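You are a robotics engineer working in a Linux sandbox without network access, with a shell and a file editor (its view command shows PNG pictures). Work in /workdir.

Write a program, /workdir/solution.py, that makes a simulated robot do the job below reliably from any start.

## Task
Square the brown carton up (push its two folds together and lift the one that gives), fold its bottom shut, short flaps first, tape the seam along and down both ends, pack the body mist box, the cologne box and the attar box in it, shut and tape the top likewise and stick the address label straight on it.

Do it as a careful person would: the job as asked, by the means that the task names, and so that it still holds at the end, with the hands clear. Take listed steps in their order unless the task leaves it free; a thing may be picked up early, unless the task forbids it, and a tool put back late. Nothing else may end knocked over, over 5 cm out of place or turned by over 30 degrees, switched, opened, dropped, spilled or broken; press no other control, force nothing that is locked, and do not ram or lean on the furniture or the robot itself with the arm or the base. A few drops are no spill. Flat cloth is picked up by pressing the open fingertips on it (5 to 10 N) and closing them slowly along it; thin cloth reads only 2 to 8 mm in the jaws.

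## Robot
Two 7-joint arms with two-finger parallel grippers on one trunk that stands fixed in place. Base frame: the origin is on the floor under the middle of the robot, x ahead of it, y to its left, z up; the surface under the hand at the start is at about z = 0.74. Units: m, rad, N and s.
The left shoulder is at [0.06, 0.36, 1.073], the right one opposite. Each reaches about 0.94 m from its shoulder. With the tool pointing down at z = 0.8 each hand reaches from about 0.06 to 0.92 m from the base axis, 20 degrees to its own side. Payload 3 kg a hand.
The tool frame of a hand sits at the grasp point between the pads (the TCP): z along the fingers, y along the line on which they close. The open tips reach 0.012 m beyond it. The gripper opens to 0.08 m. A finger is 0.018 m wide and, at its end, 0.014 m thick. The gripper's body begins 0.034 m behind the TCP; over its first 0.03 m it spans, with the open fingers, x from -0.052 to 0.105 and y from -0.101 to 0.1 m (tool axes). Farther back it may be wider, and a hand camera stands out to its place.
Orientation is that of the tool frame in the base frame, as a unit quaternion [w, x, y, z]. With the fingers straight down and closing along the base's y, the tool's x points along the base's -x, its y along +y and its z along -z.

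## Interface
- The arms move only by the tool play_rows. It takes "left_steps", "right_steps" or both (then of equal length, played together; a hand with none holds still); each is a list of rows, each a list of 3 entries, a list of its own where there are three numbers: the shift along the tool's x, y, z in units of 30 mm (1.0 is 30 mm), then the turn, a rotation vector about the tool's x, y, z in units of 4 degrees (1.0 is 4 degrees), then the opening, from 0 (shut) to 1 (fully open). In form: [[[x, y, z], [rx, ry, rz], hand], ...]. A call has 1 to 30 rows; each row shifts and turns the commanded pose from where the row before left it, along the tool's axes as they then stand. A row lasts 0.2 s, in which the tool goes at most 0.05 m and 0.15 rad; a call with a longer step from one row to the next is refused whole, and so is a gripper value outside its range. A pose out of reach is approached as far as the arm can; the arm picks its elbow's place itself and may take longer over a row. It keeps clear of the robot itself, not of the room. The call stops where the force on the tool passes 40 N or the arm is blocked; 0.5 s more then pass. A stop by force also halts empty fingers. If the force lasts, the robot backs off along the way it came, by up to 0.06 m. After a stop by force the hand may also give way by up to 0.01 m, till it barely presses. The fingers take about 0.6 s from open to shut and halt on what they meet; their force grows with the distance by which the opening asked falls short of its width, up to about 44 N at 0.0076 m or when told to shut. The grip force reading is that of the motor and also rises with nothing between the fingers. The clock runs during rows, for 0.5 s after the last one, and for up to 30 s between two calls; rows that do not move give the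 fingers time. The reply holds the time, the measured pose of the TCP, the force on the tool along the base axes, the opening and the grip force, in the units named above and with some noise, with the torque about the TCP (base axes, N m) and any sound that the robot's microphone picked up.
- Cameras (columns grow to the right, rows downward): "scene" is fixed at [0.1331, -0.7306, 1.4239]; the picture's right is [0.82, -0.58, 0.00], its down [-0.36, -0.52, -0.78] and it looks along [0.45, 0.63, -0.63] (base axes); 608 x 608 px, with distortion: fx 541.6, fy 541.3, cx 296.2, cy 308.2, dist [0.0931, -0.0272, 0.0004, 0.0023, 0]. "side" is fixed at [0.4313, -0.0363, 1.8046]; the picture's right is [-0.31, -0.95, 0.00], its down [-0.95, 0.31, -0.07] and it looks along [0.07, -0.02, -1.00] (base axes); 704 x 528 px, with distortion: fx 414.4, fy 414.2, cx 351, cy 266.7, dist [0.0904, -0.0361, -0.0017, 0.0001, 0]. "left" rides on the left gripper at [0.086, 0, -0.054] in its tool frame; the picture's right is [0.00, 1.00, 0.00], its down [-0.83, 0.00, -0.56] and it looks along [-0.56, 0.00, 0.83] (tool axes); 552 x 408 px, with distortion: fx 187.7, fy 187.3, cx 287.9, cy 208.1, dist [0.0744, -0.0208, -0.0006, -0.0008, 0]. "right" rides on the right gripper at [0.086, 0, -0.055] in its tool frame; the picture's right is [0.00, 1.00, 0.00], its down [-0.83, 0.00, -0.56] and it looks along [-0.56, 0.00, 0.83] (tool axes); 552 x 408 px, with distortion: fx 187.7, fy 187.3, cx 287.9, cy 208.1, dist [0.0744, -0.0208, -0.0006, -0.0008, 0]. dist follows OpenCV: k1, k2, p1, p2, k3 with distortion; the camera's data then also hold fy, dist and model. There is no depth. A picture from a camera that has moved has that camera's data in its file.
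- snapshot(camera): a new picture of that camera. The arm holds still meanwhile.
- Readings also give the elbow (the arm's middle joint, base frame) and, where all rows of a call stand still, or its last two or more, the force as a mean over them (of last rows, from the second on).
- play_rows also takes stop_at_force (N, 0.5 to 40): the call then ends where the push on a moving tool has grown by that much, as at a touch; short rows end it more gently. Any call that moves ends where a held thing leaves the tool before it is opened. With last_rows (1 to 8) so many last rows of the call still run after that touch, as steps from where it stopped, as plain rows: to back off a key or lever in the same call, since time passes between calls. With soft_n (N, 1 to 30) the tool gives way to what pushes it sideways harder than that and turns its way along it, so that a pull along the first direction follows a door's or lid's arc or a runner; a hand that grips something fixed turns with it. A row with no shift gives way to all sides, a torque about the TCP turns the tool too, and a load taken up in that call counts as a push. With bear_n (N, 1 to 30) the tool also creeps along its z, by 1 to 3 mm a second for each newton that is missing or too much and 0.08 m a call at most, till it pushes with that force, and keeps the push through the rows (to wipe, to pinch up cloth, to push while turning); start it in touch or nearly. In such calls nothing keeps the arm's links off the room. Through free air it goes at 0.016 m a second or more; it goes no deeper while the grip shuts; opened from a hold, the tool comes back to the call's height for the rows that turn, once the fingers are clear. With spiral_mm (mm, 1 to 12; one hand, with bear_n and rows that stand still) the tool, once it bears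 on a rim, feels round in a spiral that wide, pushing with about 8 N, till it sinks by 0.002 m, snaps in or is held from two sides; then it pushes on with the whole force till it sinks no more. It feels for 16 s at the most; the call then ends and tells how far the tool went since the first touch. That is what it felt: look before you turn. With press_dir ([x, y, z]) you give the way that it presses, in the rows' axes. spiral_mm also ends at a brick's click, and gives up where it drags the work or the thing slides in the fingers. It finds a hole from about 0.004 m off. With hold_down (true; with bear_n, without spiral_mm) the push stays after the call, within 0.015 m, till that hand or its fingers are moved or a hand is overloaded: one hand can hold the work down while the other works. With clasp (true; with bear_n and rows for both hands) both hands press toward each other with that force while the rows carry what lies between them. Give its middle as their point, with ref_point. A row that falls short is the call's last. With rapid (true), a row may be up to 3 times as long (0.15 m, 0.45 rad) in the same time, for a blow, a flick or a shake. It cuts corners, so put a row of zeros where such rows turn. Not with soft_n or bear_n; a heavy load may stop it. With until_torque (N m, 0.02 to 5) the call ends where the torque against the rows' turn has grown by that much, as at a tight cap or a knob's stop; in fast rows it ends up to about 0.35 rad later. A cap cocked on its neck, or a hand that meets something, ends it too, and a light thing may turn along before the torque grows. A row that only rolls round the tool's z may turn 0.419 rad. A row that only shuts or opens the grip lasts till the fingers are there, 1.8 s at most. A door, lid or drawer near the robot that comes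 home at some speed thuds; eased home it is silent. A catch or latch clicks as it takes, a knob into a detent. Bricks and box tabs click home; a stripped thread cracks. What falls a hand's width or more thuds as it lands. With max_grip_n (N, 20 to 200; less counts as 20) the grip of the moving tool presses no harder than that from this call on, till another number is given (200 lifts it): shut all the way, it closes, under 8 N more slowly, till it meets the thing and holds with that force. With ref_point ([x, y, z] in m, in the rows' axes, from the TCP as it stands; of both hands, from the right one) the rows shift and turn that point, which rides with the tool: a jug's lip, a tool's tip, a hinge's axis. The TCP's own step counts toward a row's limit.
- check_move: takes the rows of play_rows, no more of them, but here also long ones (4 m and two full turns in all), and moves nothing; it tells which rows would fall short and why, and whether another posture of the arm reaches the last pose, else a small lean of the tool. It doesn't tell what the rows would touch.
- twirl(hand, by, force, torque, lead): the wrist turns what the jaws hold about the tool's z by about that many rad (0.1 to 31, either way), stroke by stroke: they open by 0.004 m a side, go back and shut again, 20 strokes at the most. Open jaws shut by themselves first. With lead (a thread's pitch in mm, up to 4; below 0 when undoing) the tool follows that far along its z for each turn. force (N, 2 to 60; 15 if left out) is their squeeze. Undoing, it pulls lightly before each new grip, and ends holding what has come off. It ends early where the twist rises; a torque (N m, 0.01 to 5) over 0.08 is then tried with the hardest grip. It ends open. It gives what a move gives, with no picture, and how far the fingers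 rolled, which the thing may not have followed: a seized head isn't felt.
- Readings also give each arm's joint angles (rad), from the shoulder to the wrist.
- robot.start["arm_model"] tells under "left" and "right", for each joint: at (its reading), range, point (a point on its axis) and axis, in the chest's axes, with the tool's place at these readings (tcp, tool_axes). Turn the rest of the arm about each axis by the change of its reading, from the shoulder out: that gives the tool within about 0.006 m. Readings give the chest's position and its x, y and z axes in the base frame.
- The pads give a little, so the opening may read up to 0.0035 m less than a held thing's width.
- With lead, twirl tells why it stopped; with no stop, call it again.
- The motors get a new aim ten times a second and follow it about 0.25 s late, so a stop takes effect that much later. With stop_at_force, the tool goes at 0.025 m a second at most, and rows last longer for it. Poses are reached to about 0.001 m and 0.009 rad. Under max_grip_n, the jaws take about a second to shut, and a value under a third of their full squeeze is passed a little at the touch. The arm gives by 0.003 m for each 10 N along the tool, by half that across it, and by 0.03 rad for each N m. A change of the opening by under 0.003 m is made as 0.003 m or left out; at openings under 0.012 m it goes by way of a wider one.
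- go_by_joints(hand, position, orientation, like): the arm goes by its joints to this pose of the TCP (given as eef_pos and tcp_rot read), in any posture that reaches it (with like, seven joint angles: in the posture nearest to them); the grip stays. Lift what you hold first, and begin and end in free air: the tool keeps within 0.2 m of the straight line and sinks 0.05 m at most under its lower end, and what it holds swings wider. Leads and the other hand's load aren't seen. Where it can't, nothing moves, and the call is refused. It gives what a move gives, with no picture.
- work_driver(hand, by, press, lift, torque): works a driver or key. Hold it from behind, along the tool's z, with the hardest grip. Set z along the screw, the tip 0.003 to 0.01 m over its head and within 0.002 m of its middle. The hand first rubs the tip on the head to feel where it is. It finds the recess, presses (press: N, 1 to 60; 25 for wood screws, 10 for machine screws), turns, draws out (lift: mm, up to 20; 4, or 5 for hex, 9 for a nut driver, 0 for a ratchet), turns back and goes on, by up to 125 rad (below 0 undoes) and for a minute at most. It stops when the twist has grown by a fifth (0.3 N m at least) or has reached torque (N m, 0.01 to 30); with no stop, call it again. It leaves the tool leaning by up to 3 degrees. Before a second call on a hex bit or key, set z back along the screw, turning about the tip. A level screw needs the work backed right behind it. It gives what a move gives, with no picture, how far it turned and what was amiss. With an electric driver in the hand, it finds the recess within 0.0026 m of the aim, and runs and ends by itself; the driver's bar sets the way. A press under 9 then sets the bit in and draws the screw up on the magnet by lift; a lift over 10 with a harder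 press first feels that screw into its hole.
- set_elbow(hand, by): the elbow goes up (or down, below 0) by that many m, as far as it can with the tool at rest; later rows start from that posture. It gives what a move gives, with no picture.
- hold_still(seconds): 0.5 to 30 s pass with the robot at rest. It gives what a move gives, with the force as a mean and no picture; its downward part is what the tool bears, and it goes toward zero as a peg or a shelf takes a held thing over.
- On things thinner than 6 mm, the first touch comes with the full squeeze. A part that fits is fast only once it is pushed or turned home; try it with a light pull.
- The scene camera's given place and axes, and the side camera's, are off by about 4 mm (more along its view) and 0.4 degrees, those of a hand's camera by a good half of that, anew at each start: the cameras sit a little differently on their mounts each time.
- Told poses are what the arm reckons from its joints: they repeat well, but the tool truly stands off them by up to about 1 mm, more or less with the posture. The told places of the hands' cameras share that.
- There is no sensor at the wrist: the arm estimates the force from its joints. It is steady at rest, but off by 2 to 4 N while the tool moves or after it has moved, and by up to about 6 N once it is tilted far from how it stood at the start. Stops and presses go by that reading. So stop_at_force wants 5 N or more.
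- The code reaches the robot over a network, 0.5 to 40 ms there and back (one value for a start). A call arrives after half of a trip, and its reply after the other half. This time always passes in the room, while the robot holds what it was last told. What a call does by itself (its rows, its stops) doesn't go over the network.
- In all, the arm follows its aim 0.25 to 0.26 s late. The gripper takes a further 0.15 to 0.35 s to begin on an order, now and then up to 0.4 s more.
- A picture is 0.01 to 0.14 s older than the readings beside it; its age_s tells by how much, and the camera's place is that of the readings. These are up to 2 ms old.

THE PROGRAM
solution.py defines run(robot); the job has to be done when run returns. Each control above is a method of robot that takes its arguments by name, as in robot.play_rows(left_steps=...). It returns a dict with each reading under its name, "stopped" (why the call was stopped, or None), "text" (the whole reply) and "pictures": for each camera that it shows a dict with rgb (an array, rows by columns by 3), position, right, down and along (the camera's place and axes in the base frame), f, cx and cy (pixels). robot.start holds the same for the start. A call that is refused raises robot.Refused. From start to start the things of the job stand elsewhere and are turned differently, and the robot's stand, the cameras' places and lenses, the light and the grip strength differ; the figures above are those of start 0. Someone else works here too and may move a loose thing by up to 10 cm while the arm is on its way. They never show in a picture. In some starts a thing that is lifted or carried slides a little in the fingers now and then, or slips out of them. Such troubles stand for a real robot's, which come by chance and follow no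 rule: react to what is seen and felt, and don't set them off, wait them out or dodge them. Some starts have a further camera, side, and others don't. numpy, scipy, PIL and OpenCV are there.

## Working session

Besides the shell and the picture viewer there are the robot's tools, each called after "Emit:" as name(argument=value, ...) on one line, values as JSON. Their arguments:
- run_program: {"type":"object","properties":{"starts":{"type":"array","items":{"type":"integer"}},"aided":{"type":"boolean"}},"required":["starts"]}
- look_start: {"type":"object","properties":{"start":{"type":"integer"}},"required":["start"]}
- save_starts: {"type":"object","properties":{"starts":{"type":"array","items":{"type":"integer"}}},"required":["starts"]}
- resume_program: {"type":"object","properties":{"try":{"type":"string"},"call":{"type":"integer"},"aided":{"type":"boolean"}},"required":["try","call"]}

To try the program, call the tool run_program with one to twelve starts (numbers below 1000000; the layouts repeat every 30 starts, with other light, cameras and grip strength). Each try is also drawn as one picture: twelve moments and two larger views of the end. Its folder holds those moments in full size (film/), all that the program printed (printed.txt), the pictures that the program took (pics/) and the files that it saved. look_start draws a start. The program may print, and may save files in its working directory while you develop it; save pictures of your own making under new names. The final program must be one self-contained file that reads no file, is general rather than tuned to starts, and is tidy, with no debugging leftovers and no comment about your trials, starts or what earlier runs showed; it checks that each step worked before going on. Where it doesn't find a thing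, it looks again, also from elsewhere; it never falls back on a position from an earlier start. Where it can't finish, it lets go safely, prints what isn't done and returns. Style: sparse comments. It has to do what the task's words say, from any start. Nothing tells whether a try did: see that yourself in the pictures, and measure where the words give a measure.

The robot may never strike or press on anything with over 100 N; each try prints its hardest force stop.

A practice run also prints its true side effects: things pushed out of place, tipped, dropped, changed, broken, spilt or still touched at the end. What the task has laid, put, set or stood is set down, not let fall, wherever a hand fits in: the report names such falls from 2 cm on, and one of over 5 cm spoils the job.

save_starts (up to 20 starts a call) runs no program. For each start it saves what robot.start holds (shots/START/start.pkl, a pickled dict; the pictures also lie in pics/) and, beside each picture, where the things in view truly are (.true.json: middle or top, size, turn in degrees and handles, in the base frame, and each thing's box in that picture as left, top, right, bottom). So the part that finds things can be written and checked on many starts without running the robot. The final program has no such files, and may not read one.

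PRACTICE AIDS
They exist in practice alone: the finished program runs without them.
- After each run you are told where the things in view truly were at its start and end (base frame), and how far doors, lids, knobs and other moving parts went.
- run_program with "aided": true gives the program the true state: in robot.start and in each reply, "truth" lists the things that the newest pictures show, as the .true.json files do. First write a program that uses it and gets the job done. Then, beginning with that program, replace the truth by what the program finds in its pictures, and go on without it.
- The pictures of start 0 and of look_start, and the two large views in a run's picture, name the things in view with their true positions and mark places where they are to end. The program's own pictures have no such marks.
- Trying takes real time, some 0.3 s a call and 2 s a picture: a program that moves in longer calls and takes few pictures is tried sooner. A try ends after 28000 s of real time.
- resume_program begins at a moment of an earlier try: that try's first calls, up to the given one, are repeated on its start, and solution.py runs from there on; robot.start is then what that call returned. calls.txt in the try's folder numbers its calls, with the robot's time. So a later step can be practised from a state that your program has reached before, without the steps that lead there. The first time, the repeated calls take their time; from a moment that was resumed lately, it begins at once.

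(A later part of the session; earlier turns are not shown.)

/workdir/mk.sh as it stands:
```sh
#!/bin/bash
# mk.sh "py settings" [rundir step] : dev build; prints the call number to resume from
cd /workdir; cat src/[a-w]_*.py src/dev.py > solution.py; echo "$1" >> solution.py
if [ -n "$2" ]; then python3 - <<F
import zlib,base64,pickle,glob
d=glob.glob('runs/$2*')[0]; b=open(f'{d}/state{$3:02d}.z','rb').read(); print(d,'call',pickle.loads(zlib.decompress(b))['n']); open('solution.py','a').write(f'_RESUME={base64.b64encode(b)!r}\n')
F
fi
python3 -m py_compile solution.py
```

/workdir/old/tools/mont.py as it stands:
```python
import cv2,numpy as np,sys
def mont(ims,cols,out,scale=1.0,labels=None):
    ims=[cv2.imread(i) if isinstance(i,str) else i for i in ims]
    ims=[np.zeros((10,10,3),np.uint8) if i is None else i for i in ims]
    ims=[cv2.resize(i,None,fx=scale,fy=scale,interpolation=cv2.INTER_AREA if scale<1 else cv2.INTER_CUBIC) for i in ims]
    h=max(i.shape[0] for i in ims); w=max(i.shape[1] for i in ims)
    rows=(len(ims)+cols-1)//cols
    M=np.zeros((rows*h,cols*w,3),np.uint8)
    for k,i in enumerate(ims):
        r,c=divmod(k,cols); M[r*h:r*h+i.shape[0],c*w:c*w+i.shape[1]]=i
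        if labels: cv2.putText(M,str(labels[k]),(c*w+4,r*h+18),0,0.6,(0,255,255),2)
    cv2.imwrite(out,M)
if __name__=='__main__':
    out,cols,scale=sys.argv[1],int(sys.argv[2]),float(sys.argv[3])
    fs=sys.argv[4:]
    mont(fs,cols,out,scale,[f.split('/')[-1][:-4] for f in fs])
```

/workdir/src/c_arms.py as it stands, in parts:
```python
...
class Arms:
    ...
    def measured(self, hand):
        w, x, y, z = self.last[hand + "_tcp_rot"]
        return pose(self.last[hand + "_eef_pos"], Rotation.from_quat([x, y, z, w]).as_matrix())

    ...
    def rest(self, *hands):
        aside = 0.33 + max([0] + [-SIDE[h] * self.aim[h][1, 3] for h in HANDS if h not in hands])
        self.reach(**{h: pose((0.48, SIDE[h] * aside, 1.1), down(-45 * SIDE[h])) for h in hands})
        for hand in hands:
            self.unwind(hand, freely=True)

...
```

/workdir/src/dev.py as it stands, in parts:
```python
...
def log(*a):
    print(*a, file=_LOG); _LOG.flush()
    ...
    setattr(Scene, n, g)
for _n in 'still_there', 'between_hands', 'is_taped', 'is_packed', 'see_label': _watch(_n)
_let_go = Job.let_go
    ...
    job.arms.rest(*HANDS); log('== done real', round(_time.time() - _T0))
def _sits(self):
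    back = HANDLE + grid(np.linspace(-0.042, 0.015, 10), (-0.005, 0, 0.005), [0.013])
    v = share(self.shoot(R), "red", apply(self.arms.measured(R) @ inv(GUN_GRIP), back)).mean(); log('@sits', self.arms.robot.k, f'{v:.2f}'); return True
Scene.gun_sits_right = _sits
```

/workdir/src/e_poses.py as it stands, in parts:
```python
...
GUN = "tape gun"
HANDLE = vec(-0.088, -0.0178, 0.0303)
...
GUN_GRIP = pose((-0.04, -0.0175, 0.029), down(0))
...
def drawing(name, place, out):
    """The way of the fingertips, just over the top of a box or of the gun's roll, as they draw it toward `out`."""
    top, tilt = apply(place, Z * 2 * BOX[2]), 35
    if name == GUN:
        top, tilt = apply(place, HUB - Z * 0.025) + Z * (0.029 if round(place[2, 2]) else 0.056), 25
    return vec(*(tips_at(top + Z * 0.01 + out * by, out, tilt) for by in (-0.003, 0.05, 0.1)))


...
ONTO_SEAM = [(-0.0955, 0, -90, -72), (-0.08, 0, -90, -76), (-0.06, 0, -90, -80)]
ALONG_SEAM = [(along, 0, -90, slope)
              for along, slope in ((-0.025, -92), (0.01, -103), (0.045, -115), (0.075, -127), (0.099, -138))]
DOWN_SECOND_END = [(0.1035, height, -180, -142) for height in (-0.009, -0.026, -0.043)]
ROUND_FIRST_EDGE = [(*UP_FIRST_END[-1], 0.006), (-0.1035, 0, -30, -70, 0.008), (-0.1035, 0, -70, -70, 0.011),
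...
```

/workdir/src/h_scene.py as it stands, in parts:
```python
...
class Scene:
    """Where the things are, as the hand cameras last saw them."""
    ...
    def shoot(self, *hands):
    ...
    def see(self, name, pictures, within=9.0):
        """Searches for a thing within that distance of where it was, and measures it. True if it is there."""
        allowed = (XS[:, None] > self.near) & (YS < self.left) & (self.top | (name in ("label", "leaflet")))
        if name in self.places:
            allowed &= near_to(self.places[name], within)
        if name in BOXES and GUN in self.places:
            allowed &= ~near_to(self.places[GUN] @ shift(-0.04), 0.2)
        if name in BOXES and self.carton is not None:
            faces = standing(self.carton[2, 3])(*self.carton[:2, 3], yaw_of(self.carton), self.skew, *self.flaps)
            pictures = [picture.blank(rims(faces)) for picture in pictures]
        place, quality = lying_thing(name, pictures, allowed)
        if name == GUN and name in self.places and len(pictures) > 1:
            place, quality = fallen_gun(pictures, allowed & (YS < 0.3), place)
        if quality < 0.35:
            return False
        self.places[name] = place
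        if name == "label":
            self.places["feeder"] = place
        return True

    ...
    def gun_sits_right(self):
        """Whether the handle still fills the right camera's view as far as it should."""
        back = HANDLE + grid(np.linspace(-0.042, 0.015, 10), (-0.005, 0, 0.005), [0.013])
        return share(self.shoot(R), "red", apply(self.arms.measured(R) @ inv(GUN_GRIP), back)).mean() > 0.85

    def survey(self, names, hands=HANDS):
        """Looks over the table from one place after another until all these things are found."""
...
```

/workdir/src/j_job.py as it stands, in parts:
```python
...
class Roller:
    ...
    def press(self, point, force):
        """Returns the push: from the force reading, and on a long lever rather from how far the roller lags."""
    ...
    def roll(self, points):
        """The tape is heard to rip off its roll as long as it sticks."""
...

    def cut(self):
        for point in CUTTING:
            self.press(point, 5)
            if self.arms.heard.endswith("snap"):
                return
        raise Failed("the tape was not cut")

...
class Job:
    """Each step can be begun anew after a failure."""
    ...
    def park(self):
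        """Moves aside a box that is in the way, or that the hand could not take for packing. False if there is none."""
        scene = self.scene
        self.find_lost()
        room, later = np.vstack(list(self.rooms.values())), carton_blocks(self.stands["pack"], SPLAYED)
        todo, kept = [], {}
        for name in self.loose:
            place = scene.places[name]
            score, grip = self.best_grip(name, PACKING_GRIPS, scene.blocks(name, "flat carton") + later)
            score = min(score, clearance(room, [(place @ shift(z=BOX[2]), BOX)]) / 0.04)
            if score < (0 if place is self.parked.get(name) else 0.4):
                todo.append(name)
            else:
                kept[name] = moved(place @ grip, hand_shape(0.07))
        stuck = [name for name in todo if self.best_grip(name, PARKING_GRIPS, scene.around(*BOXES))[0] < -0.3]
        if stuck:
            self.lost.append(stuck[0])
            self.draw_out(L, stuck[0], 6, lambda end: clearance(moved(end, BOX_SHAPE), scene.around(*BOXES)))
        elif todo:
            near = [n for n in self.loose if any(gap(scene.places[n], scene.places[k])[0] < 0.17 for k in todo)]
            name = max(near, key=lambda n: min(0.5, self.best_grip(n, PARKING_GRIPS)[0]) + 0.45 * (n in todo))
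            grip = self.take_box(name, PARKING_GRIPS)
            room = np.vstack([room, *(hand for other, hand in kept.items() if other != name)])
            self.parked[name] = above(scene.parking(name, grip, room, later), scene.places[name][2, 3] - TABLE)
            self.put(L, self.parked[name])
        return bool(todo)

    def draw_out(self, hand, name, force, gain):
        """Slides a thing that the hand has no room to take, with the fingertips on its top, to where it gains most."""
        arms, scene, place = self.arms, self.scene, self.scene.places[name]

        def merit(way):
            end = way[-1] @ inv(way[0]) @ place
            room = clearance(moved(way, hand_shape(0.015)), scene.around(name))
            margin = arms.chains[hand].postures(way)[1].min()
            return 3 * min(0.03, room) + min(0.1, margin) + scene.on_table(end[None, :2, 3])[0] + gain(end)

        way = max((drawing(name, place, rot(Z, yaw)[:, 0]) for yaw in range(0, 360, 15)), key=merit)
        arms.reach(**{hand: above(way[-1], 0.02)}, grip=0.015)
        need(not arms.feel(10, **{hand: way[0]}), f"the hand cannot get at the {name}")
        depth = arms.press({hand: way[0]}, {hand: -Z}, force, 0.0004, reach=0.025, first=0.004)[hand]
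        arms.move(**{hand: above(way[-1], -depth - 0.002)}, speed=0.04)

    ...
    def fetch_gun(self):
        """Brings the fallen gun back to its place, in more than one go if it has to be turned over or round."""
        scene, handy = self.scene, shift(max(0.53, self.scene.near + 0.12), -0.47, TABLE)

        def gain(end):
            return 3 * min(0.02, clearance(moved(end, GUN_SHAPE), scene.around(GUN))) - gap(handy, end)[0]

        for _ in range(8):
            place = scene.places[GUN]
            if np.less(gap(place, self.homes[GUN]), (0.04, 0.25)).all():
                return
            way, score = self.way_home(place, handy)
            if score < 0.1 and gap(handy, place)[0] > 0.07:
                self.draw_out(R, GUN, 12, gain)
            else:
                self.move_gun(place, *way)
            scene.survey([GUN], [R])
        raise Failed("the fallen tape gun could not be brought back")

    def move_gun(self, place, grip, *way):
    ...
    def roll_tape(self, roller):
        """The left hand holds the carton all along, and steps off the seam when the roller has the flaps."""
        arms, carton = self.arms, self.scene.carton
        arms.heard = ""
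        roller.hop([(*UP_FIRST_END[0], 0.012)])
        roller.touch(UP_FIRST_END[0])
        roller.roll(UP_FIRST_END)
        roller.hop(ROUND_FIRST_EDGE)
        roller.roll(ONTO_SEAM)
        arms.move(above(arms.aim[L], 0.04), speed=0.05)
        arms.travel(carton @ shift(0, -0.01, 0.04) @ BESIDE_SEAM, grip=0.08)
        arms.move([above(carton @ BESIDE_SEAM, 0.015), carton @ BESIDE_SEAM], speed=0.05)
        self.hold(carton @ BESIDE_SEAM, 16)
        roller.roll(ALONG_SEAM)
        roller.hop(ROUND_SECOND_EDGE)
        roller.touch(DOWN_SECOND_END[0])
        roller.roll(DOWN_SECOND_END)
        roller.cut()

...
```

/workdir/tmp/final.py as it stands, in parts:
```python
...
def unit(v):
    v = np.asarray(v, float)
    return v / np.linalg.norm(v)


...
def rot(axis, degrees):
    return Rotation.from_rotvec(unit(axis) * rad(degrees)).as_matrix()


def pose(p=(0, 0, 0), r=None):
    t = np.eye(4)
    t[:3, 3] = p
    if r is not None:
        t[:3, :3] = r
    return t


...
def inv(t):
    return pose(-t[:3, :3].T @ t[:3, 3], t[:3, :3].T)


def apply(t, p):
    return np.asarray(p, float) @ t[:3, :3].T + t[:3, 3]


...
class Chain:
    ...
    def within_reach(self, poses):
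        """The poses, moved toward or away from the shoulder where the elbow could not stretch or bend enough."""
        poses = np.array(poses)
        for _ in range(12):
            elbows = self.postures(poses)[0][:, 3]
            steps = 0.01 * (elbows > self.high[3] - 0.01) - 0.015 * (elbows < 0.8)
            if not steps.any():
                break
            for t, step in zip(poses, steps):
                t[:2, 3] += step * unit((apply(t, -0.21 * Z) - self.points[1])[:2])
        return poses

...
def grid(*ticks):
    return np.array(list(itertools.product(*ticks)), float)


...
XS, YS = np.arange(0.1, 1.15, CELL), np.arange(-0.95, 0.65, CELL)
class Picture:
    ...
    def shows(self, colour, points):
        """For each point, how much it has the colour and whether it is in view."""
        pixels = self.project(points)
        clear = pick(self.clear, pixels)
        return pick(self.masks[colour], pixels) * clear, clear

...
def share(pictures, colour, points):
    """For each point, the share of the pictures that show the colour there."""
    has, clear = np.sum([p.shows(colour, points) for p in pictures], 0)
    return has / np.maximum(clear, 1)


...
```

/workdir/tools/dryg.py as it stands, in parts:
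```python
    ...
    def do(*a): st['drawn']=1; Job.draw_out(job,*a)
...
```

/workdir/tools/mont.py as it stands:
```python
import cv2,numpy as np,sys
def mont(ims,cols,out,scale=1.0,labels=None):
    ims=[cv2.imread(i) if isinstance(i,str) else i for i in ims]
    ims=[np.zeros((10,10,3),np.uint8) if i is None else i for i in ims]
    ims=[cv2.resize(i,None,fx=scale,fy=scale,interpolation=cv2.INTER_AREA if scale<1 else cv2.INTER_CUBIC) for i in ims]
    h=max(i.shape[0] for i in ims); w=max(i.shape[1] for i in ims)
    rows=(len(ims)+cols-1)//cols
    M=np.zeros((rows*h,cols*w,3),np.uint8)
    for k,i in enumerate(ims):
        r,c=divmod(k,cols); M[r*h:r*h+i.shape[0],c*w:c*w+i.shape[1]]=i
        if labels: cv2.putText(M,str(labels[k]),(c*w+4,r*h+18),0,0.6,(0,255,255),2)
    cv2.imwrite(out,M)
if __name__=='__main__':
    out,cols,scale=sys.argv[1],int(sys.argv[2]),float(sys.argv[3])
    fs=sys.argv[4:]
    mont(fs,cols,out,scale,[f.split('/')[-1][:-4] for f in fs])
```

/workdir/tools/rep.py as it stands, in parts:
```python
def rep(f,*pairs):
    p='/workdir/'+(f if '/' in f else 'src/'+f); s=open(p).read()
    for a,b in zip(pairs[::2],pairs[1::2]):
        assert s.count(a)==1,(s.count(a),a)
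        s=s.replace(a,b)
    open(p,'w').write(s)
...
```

```bash
cd /workdir && cat src/f_cam.py | sed -n 1,110p; cat tools/roll.py; python3 tools/roll.py 079_start118 160 198 | cut -c1-220 | head -60
```

```text
# ---------------------------------------------------------------- pictures

CAMERA_IN_TOOL = pose((0.086, 0, -0.054), axes((-0.562, 0, 0.827), Y))
TABLE_TINT = vec(-0.19, -0.18)
CELL = 0.005
XS, YS = np.arange(0.1, 1.15, CELL), np.arange(-0.95, 0.65, CELL)


class Picture:
    """A hand camera's picture, sorted into the colours of the things."""

    def __init__(self, data, tool, opening):
        self.tool, self.opening = tool, opening
        self.at = np.array(data["position"], float)
        self.axes = np.column_stack([data["right"], data["down"], data["along"]]).astype(float)
        self.focal, self.centre = vec(data["f"], data.get("fy", data["f"])), vec(data["cx"], data["cy"])
        self.dist = np.asarray(data.get("dist", np.zeros(5)), float)
        fingers = grid([0.008], np.outer((-1, 1), opening / 2 + vec(0.005, 0.008)).flat, np.linspace(-0.02, 0.006, 9))
        masks = colours(data["rgb"], self.project(apply(tool, fingers)))
        self.masks = {name: cv2.GaussianBlur(np.float32(mask), (0, 0), 0.8) for name, mask in masks.items()}
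        self.planes = np.moveaxis(np.float32(data["rgb"]), 2, 0)
        self.clear = np.ones(data["rgb"].shape[:2], np.float32)

    def correct(self, mount_error):
        """Puts the camera where it truly is and blanks out the gripper."""
        self.at += self.tool[:3, :3] @ mount_error
        finger = np.vstack([grid([-0.011, 0.011], [-0.002, 0.018], [0.014]),
                            grid([-0.016, 0.016], [0, 0.035], [-0.036])])
        body = grid([-0.02, 0.02], np.linspace(-0.1, 0.1, 9), [-0.031, -0.06])
        finger += Y * self.opening / 2
        return self.blank(apply(self.tool, part) for part in (finger, finger * (1, -1, 1), body))

    def blank(self, parts):
        for points in parts:
            cv2.fillConvexPoly(self.clear, cv2.convexHull(np.int32(self.project(points)).reshape(-1, 2)), 0)
        return self

    def project(self, points):
        q = (np.asarray(points, float) - self.at) @ self.axes
        x, y = np.moveaxis(q[..., :2] / np.maximum(q[..., 2:], 0.01), -1, 0)
        r2 = np.minimum(x * x + y * y, ((self.centre / self.focal) ** 2).sum())
        k1, k2, p1, p2, k3 = self.dist
        gain = 1 + r2 * (k1 + r2 * (k2 + r2 * k3)) + 2 * np.clip(p1 * y + p2 * x, -0.1, 0.1)
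        return np.stack([x * gain + p2 * r2, y * gain + p1 * r2], -1) * self.focal + self.centre

    def shows(self, colour, points):
        """For each point, how much it has the colour and whether it is in view."""
        pixels = self.project(points)
        clear = pick(self.clear, pixels)
        return pick(self.masks[colour], pixels) * clear, clear

    def warmth(self, points):
        red, _, blue = (pick(cv2.GaussianBlur(plane, (0, 0), 1.5), self.project(points)) for plane in self.planes)
        return np.log((red + 2) / (blue + 2))


def pick(image, pixels):
    return ndimage.map_coordinates(image, [pixels[..., 1], pixels[..., 0]], order=1)


def colours(rgb, fingers):
    """The cast is taken from the pixels of the grey fingers, then more exactly from the table."""
    logs = np.log(cv2.GaussianBlur(np.float32(rgb), (0, 0), 0.8) + 2)
    tint = logs[..., :2] - logs[..., 1:]
    tint -= [np.median(pick(tint[..., k], fingers)) - 0.01 for k in (0, 1)]
    light = logs[..., 1] - math.log(120)
    for radius in 0.12, 0.07, 0.05:
        table = np.linalg.norm(tint - TABLE_TINT, axis=2) < radius
        if table.mean() > 0.02:
            tint -= np.median(tint[table], 0) - TABLE_TINT
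            light -= np.median(light[table])
    hue, strength = np.degrees(np.arctan2(tint[..., 1], tint[..., 0])), np.linalg.norm(tint, axis=2)
    from_table = np.linalg.norm(tint - TABLE_TINT, axis=2)

    def like(low, high, least):
        return (low < hue) & (hue < high) & (strength > least)

    def filled(mask):
        return cv2.morphologyEx(np.uint8(mask), cv2.MORPH_CLOSE, np.ones((5, 5)))

    def glossy(mask, sheen=False):
        core = ndimage.binary_opening(mask | sheen, iterations=2)
        return ndimage.binary_dilation(core, iterations=10, mask=filled(mask | glints | shade))

    printed = cv2.morphologyEx(light, cv2.MORPH_TOPHAT, np.ones((7, 7))) > 0.12
    glints = (from_table > 0.1) & (printed | (strength < 0.25) & (light > 0))
    shade = (from_table > 0.16) & (strength < 0.25) & (light < -0.6)
    grey = strength < 0.15
    return {"table": from_table < 0.085, "card": like(42, 73, 0.24), "red": like(-8, 25, 0.5),
            "crimson": glossy(like(-35, 22, 0.25)), "yellow": glossy(like(74, 110, 0.2)),
            "navy": glossy(like(-150, -85, 0.18) & (from_table > 0.11), like(-118, -60, 0.06) & glints),
            "white": filled(grey & (light > 0)), "dark": grey & (light < -0.05), "black": grey & (light < -0.3)}


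def viewing(eye, target, fingers):
    """The tool pose whose camera looks from eye at target, with the fingers on the given side."""
    along = unit(np.subtract(target, eye))
    return pose(eye, axes(along, np.cross(fingers, along))) @ inv(CAMERA_IN_TOOL)


def share(pictures, colour, points):
    """For each point, the share of the pictures that show the colour there."""
    has, clear = np.sum([p.shows(colour, points) for p in pictures], 0)
    return has / np.maximum(clear, 1)


def plan_view(pictures, colour, height, xs=XS, ys=YS):
    return share(pictures, colour, np.stack(np.broadcast_arrays(xs[:, None], ys, TABLE + height), -1))
exec(open('/workdir/tools/lib.py').read())
import re
d=glob.glob('/workdir/runs/'+sys.argv[1]+'*')[0] if len(sys.argv)>1 else lastrun(); lo,hi=(map(int,sys.argv[2:4]) if len(sys.argv)>2 else (0,9999))
log=open(d+'/log.txt').read().split('\n'); Ks={}; tail={}
for l in log:
    if l.startswith('@carton') and 'NOT' not in l: K=eval(re.search(r'\(.*?\)',l)[0])
    m=re.match(r'!?#(\d+) ',l)
    if m and 'K' in dir(): Ks[int(m[1])]=K; tail[int(m[1])]=re.sub(r'gun=\S+|heard: |\|','',re.split(r' w0\.\d+',l)[-1]).strip()[:70]
top=UPENDED
for r,aim,kw in track(d):
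    if 'touch' in r['where']: top=UPENDED if meas(r,R)[2,3]>0.975 else UPRIGHT
    if lo<=r['call']<=hi and 'tape' in r['where']+'tape'*('roll' in r['where']) and not re.match('hover|take|put',r['where']):
        if 'right_steps' not in kw: print(r['call'],'L',np.round(r['left_wrist_force']).astype(int).tolist(),tail[r['call']]); continue
        m=meas(r,R); rol=inv(GUN_GRIP)@pose(ROLLER); k=Ks[r['call']]
        if 'touch' in r['where']: top=UPENDED if (m@rol)[2,3]>0.83 else UPRIGHT
        K=flat_pose(*k[:2],top+SHUT,k[2]); a,b=[(inv(K)@t@rol)[[0,2],3]*1000 for t in (aim[R],m)]
        print(r['call'],r['where'][:4],b.round().astype(int).tolist(),'lag',(a-b).round(1).tolist(),'F',(np.array(r['right_wrist_force'])@K[:3,:3]).round().astype(int).tolist(),round(r['right_grip_width']*1e4),tail[r['call']])
162 carr [-68, -77] lag [-3.4, 3.4] F [2, -1, -8] 221 
163 carr [-142, 80] lag [-0.3, 0.9] F [1, -1, -6] 221 
165 tape [-143, -44] lag [-0.1, 1.3] F [0, 0, -8] 221 
166 hop. [-130, -44] lag [0.3, 1.0] F [-1, -1, -9] 221 
168 pres [-87, -21] lag [4.3, 3.7] F [-4, -2, -6] 265 rip
169 pres [-86, -3] lag [3.9, 3.7] F [-3, -2, -8] 265 rip
170 pres [-81, 1] lag [4.7, 3.3] F [-4, -3, -7] 275 
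171 pres [-80, 20] lag [3.5, 4.1] F [-3, -3, -9] 275 rip
172 pres [-75, 24] lag [4.3, 4.0] F [-4, -3, -8] 286 
173 hop. [-91, 26] lag [-0.1, 1.2] F [0, -1, -6] 221 rip
174 pres [-92, 17] lag [-1.5, -2.8] F [0, -2, 1] 235 rip
175 pres [-76, 17] lag [-1.7, -2.0] F [-1, -3, -1] 238 rip
176 pres [-55, 17] lag [-2.1, -2.0] F [-1, -2, 0] 241 rip
177 L [0, -1, 0] 
178 L [0, 0, 0] 
179 L [0, 0, 0] 
180 L [-1, 0, 0] 
181 L [1, -1, 2] 
182 L [0, -1, 7] 
183 L [0, -1, 9] 
184 L [-1, 0, 14] 
185 pres [-19, 18] lag [-2.2, -3.3] F [-2, -2, 8] 252 rip, rip
186 pres [16, 22] lag [-0.2, -6.4] F [-1, -3, 17] 265 rip, rip
187 pres [52, 18] lag [1.0, -0.7] F [-1, -1, 1] 221 rip
188 pres [52, 18] lag [1.6, -1.6] F [0, -1, 4] 221 
189 pres [83, 17] lag [1.8, -0.6] F [0, -2, -3] 221 rip, rip
190 pres [83, 17] lag [2.3, -1.7] F [0, -2, -2] 221 
191 pres [83, 17] lag [3.1, -2.8] F [1, -1, 2] 221 
192 pres [121, 4] lag [-0.8, 2.0] F [2, -1, -7] 228 rip
193 pres [129, -2] lag [0.3, 0.6] F [0, -1, -7] 228 
194 pres [136, -9] lag [0.8, 0.7] F [1, -2, -6] 228 
195 pres [145, -16] lag [0.3, 0.8] F [1, -1, -7] 228 
196 leav [109, 41] lag [0.2, 0.9] F [0, -2, -8] 228 
```

```bash
cd /workdir && python3 tools/mont.py /workdir/tmp/a.png 2 1 runs/079_start118/d032_fail_scene.png runs/079_start118/d046_after3_scene.png
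```

```text
(no output)
```

View /workdir/tmp/a.png

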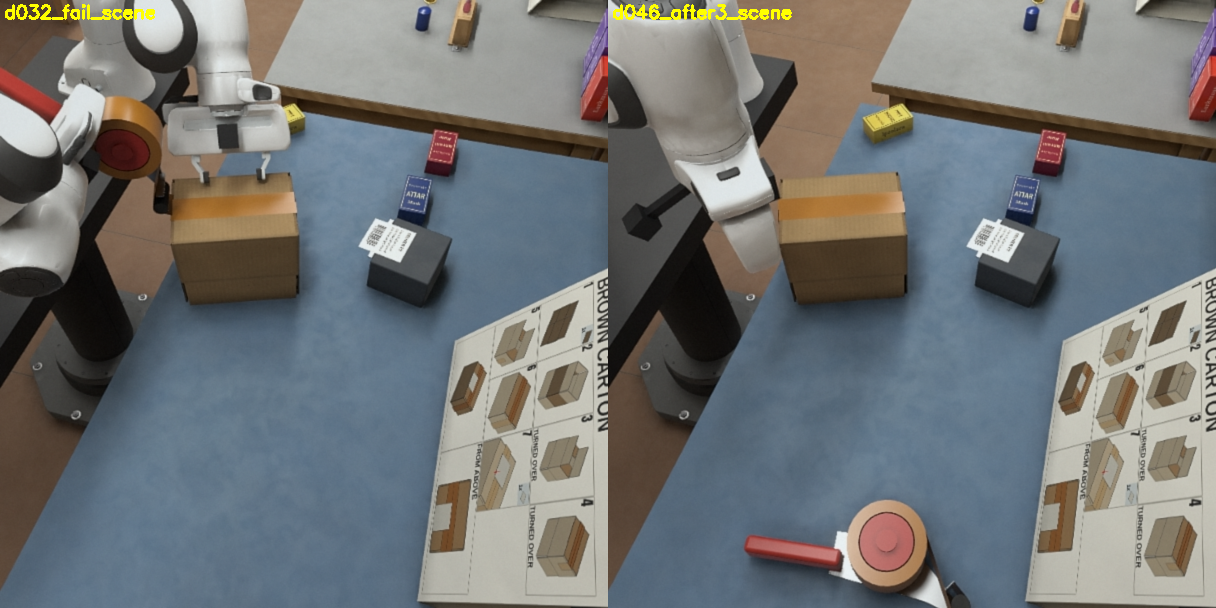

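```bash
cd /workdir && cat tools/dryg.py; cat src/i_keys.py; cat t.sh; cat e.sh; cat tmp/hook.py
```

```text
# Monte Carlo of fetch_gun: python3 tools/dryg.py N layouts...
import sys; _src=open('/workdir/tools/dry.py').read().split("if __name__==")[0]; exec(_src)
import copy
def sample(rng,sc):
    while True:
        side=rng.choice([1,1,0,-1,-1]); x,y,yaw=rng.uniform(sc.near+.06,.8),rng.uniform(-.75,-.05),rng.uniform(-180,180)
        P={1:pose(),0:shift(z=.06)@turn(X,90),-1:shift(z=.058)@turn(Y,-5)@turn(X,180)}[side]
        P=flat_pose(x,y,TABLE,yaw)@P
        if clearance(moved(P,GUN_SHAPE),sc.around(GUN))>0: return side,P
def one(n,N,only=None):
    global LAYOUT
    LAYOUT=LAY[n]; d=Dry(n); job=Job(d); d.job=job; d.step=0; job.look(); d.step=10; sc=job.scene; out=[]
    for k in ['flat carton',*BOXES]: del sc.places[k]
    sc.carton=job.stands['top']; sc.flaps[:]=50; job.arms.rest(*HANDS); home=sc.places[GUN]; rng=np.random.default_rng(n)
    keep=copy.deepcopy((d.q,d.T,job.arms.aim,job.arms.last)); st={}
    g0=Job.grasp
    def grasp(hand,goal,*a): st['rel']=inv(goal)@sc.places[GUN]; st['n']+=1; return g0(job,hand,goal,*a)
    def survey(*a):
        P=sc.places[GUN]; T=job.arms.aim[R]@st.get('rel',pose()); side=round(P[2,2])
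        if st.pop('drawn',0): o=unit(job.arms.aim[R][:2,0]); sc.places[GUN]=shift(*0.095*o)@P; st['n']+=10
        elif side<0:
            t=job.arms.aim[R]; f=st['way'][1][:3,3]-t[:3,3]; sc.places[GUN]=flat_pose(*t[:2,3],TABLE,deg(math.atan2(f[1],f[0])))@shift(0.133,0.018)
        else: sc.places[GUN]=flat_pose(*T[:2,3],TABLE,yaw_of(T))
        job.arms.rest(R)
    def wh(*P): w=Job.way_home(job,*P); st['way']=w[0]; return w
    def do(*a): st['drawn']=1; Job.draw_out(job,*a)
    job.draw_out=do
    job.grasp,sc.survey,job.way_home=grasp,survey,wh
    b0=d.boxes; d.boxes=lambda:{k:v for k,v in b0().items() if k!='tape'}
    for i in range(N):
        side,P=sample(rng,sc)
        if only is not None and i!=only: continue
        d.q,d.T,job.arms.aim,job.arms.last=copy.deepcopy(keep); d.worst={}; st['n']=0; sc.places[GUN]=P; job.homes[GUN]=home; msg=''
        try: job.fetch_gun()
        except Failed as e: msg='FAILED'
        bad={t:{k:v for k,v in w.items() if v<-0.004 and 'JUMP' not in k} for t,w in d.worst.items()}
        txt=' | '.join(t.split('.')[1].replace('fetch_gun','fg')+' '+' '.join(k if v==-1 else f'{k}={v*1000:.0f}' for k,v in sorted(w.items(),key=lambda e:e[1])[:2]) for t,w in bad.items() if w)
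        out.append((side,bool(txt or msg),f'{n}/{i} side {side} {fmt(P)} goes {st["n"]} {msg} {txt}'))
    return out
if __name__=='__main__':
    import multiprocessing as mp
    if '/' in sys.argv[1]: n,i=map(int,sys.argv[1].split('/')); print(one(n,i+1,i)); sys.exit()
    with mp.Pool(2) as p: res=sum(p.starmap(one,[(int(n),int(sys.argv[1])) for n in sys.argv[2:]],1),[])
    for s in 1,0,-1:
        r=[x for x in res if x[0]==s]; print('== side',s,sum(x[1] for x in r),'of',len(r))
        for x in r:
            if x[1]: print(x[2][:190])


# ---------------------------------------------------------------- what each stage asks of the arms
# A key holds, for one hand or both, a pose in the carton's frame and the shape of the hand with its load.

def pair_keys(opening, *pairs):
    return [{hand: (t, hand_shape(opening)) for hand, t in zip(HANDS, pair)} for pair in pairs]


def room_for(frame, keys):
    return np.vstack([moved(frame @ t, shape) for key in keys for t, shape in key.values()])


# The line between two opposite upright edges, about which the carton is turned over: before and after.
DIAGONAL = shift(z=-0.051) @ turn(Z, 31.75)
TURNED_DIAGONAL = shift(z=-0.041) @ turn(Z, -31.75) @ turn(X, 180)
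WITH_GUN = np.vstack([hand_shape(0.02), moved(inv(GUN_GRIP), GUN_SHAPE)])
WITH_BOX = np.vstack([hand_shape(0.05), balls(grid(np.linspace(-0.06, 0.06, 5), [0], [0.012]), 0.035)])
FLAT_SHAPE = hoops(rectangle(FLAT, 0.005), rectangle(FLAT * 0.6, 0.005))
RISING_SHAPE = hoops(*(rectangle(FLAT, z) for z in (0.005, 0.04, FEEDER)))
OVERBENT_SHAPE = hoops(*(apply(turn(Z, 38), vec((-0.075, 0, z), (0.073, -0.145, z), (0.075, 0, z), (-0.073, 0.145, z)))
                         for z in (-0.15, -0.093, FLAP)))
SPLAYED_SHAPE = np.vstack([carton_shape(UPRIGHT), hoops(*(rectangle(OUTER + out * FLAP, 0) for out in (X, Y)))])
DRAGGING = pair_keys(0.07, dragging(0.005), dragging(0.1))
SQUEEZING = pair_keys(0.05, at_folds(0.014), above(at_folds(0.014), 0.1), lifting_fold(25))
ERECTING = pair_keys(0.05, FOLD_LINE @ between_folds(OVERBEND), FOLD_LINE @ between_folds(60, gap_width=0.02))
CARRYING = pair_keys(0.06, pinching(0))
FOLDING = pair_keys(0.08, pushing(-0.02, 0.045), pushing(0.024, -0.024))
SHUTTING = pair_keys(0.08, (ON_SHORT_FLAPS, on_edge(Y, -10)), (ON_SHORT_FLAPS, on_edge(Y, 56)),
                     (OVER_NEAR_FLAP, on_edge(Y, 56)), (on_edge(-Y, -15), on_edge(Y, 56)),
                     (on_edge(-Y, 28), on_edge(Y, 88))) + [
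    {L: (left, hand_shape(0.08)), R: (rolling(*point), WITH_GUN)}
    for left, point in ((ON_SEAM, (*UP_FIRST_END[0][:3], -65, -0.02)), (ON_SEAM, UP_FIRST_END[0]),
                        (ON_SEAM, ONTO_SEAM[-1]), (BESIDE_SEAM, DOWN_SECOND_END[-1]),
                        (BESIDE_SEAM, (*CUTTING[2], -0.03)))]
LIFTING = pair_keys(0.036, *(DIAGONAL @ clasping(width, 76) for width in (0, 0.025)))
LOWERING = pair_keys(0.036, *(TURNED_DIAGONAL @ clasping(width, 104) for width in (0, 0.025)))
PACKING = pair_keys(0.04, *(splaying(axis, angle) for axis in (X, Y) for angle in (16, -90)), pushing(-0.08, 0.02, 20),
                    pushing(0.024, -0.02, 20), raising(-65), raising(15)) + [
    {L: (t, hand_shape(0.06))} for t in BOX_PLACES] + CARRYING
LABELLING = pair_keys(0.03, (ON_LABEL, labelling(0)), (ON_LABEL, labelling(0, 0.04)))
AT_GUN = [{R: (shift(z=-back), hand_shape(0.06))} for back in (0, 0.06)]
AT_BOX = [{L: (shift(z=-back), hand_shape(0.07))} for back in (0, 0.06, 0.12, 0.25)]
# For each stage: the height of the rim, the yaws to choose from, the keys, and the carton's shape.
STAGES = {"erect": (UPENDED, range(-144, -111, 8), ERECTING + FOLDING + CARRYING, OVERBENT_SHAPE),
          "bottom": (UPENDED, range(-200, -111, 8), SHUTTING + CARRYING, carton_shape(UPENDED)),
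          "turned": (UPRIGHT, range(-84, -51, 8), LOWERING + CARRYING, carton_shape(UPRIGHT)),
          "pack": (UPRIGHT, range(-152, -95, 8), PACKING, SPLAYED_SHAPE),
          "top": (UPRIGHT, range(-200, -111, 8), SHUTTING + LABELLING + CARRYING, carton_shape(UPRIGHT))}
SPLAYED = -50, -50, -40, -40
PACKING_GRIPS = vec(*(turn(Z, yaw) @ box_grip() for yaw in (0, 180)))
PARKING_GRIPS = vec(*(turn(Z, yaw) @ box_grip(offset, roll, pitch)
                      for pitch, offset, roll, yaw in grid((0, -25, 25), (0, 0.03, -0.03), (0, 15, -15), (0, 180))))
#!/bin/bash
# troubles of a run
cd /workdir; W=400 ./l.sh '^!|== done' $1 | grep -vE "^!#[0-9]+ (put\.|pack ).*force on the tool changed|^!#[0-9]+ [a-z_./J]+ [LR][^a-z]*(w[0-9]* *)?([LR][^a-z]*(w[0-9]* *)?)?hardest" | sed -E "s/hand out of reach, approached as far as the arm can/OOR/; s/; the comma.*(one|far a?|as far) +\|/ |/; s/stopped in row [0-9]+ \((left|right) hand\): //; s/the held thing left the tool(; the comman?)?/SLIP/" | cut -c1-${W:-150}
#!/bin/bash
cd /workdir; (cat tools/rep.py; cat) | python3
def test(job):
    arms, scene = job.arms, job.scene
    job.look(); home = scene.places[GUN]; lf = scene.places['leaflet']
    for k, target in enumerate(((0.69, -0.38, -168), (0.62, -0.5, -170))):
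        log('== target', target)
        job.homes[GUN] = home; arms.rest(*HANDS)
        place = job.hover(GUN, lambda at: {R: above(at @ GUN_GRIP, 0.14)}) @ turn(X, 180, HANDLE)
        goal = flat_pose(*target[:2], TABLE, target[2])
        grip, *way = max((fetching(place, goal, c, 0) for c in (-X, X)), key=lambda w: scene.rate(w, AT_GUN, blocks=scene.around(GUN)).min())
        try:
            if k == 0:
                arms.reach(right=above(grip, 0.05), grip=0.08); job.grasp(R, grip, 0.07, (0.017, 0.036), 20)
                arms.rise(R, level=way[0][2, 3], speed=0.08); arms.travel(right=way[0]); arms.move(right=way, speed=0.06)
                arms.grip([R], 0.08); job.back_off(); scene.survey([GUN], [R])
            for to in ((0.4, -0.45), (0.7, -0.7)) if k == 0 else ((0.5, -0.2), (0.3, -0.3)):
                log('== draw', to)
                job.draw_out(R, GUN, 12, lambda end: -math.dist(end[:2, 3], to)); scene.survey([GUN], [R])
        except Failed as e: log('!setup', e)
        job.back_off()
        job.lost = [GUN]; job.attempt(job.find_lost); job.attempt(job.tidy_gun)
try: test(job)
except Exception as e: log('!CRASH', _tb.format_exc()[-300:])
```

```bash
cd /workdir && ./e.sh <<'E'
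rep('h_scene.py','''        return share(self.shoot(R), "red", apply(self.arms.measured(R) @ inv(GUN_GRIP), back)).mean() > 0.85
''','''        has, clear = self.shoot(R)[0].shows("red", apply(self.arms.measured(R) @ inv(GUN_GRIP), back))
        return has.sum() > 0.9 * clear.sum()
''','allowed & (YS < 0.3)','allowed & (YS < 0.35)')
rep('e_poses.py','''ALONG_SEAM = [(along, 0, -90, slope)
              for along, slope in ((-0.025, -92), (0.01, -103), (0.045, -115), (0.075, -127), (0.099, -138))]
''','''ALONG_SEAM = [(-0.025, 0, -90, -92), (0.01, 0, -90, -103), (0.045, 0, -90, -115), (0.075, 0, -90, -127)]
SEAM_END = 0.099, 0, -90, -138
''')
rep('j_job.py','''    def cut(self):
''','''    def dab(self, point):
        """Presses, but does not insist where the roller may be over the edge already."""
        force = self.force(point)
        for _ in range(2):
            if self.press(point, force) > 0.8 * force:
                return

    def cut(self):
''','''        roller.roll(ALONG_SEAM)
''','''        roller.roll(ALONG_SEAM)
        roller.dab(SEAM_END)
''','''            self.draw_out(L, stuck[0], 6,''','''            self.draw_out([L], stuck[0], 6,''',
'''    def draw_out(self, hand, name, force, gain):
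        """Slides a thing that the hand has no room to take, with the fingertips on its top, to where it gains most."""
        arms, scene, place = self.arms, self.scene, self.scene.places[name]

        def merit(way):
            end''','''    def draw_out(self, either, name, force, gain):
        """Slides a thing that the hand has no room to take, with the fingertips on its top, to where it gains most."""
        arms, scene, place = self.arms, self.scene, self.scene.places[name]

        def merit(option):
            hand, way = option
            end''','''        way = max((drawing(name, place, rot(Z, yaw)[:, 0]) for yaw in range(0, 360, 15)), key=merit)
''','''        ways = [drawing(name, place, rot(Z, yaw)[:, 0]) for yaw in range(0, 360, 15)]
        hand, way = max(((hand, way) for hand in either for way in ways), key=merit)
''','''        for _ in range(8):
            place = scene.places[GUN]''','''        for _ in range(12):
            place = scene.places[GUN]''','''                self.draw_out(R, GUN, 12, gain)
            else:
                self.move_gun(place, *way)
            scene.survey([GUN], [R])
''','''                self.draw_out(HANDS, GUN, 12, gain)
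            else:
                self.move_gun(place, *way)
            self.arms.rest(*HANDS)
            scene.survey([GUN])
            self.arms.rest(*HANDS)
''')
rep('dev.py','''def _sits(self):
    back = HANDLE + grid(np.linspace(-0.042, 0.015, 10), (-0.005, 0, 0.005), [0.013])
    v = share(self.shoot(R), "red", apply(self.arms.measured(R) @ inv(GUN_GRIP), back)).mean(); log('@sits', self.arms.robot.k, f'{v:.2f}'); return True
Scene.gun_sits_right = _sits
''','',"'is_packed', 'see_label': _watch","'is_packed', 'see_label', 'gun_sits_right': _watch")
E
sed -i 's/job.draw_out(R, GUN/job.draw_out([R], GUN/' tmp/hook.py
python3 - <<'E'
s=open('/workdir/tools/dryg.py').read()
s=s.replace("rng.uniform(sc.near+.06,.8),rng.uniform(-.75,-.05)","rng.uniform(sc.near+.06,.93),rng.uniform(-.75,.3)")
s=s.replace("o=unit(job.arms.aim[R][:2,0]);","o=st['o'];").replace("def do(*a): st['drawn']=1; Job.draw_out(job,*a)","def do(*a): st['drawn']=1; Job.draw_out(job,*a); st['o']=unit(min(job.arms.aim.values(),key=lambda t:t[2,3])[:2,0])\n    def mg(*a): Job.move_gun(job,*a); st['aim']=job.arms.aim[R]\n    job.move_gun=mg")
s=s.replace("T=job.arms.aim[R]@st.get('rel',pose())","T=st.get('aim',pose())@st.get('rel',pose())").replace("t=job.arms.aim[R]; f=","t=st['aim']; f=")
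open('/workdir/tools/dryg.py','w').write(s)
E
./mk.sh "_FAILS=10"; time OMP_NUM_THREADS=1 timeout 560 python3 tools/dryg.py 15 20 1 | head -40
```

```text
== side 1 1 of 14
1/7 side 1 (0.85,0.17,-10) goes 120 FAILED draw_out:267<fg l.body-K=-5
== side 0 1 of 3
1/10 side 0 (0.83,0.18,-302) goes 62  draw_out:265<fg r.body-K=-9 | draw_out:266<fg r.body-K=-11 | draw_out:267<fg r.body-K=-5
== side -1 0 of 13
real	0m55.201s
user	1m31.391s
sys	0m0.142s
```

```bash
cd /workdir && ./mk.sh "_FAILS=10; _PEEK=(3,11)" && OMP_NUM_THREADS=1 timeout 500 python3 tools/dry.py 0 28 | cut -c1-200 | head -20; cp -r src bak/src_080; nproc
```

```text
== 0 near 0.27 t=877 calls=438 pics=65 jumps=27 cpu=30 b(0.46,-0.02,-149)0.9 e(0.46,-0.02,-144)1.0 p(0.52,0.07,-149)1.0 t(0.50,0.10,-176)1.0 t(0.48,0.07,-84)1.0
== 28 near 0.38 t=850 calls=426 pics=65 jumps=21 cpu=28 b(0.51,-0.10,-157)0.8 e(0.51,-0.10,-144)1.0 p(0.55,0.06,-149)1.0 t(0.51,0.10,-179)1.0 t(0.56,0.06,-84)1.0
2
```

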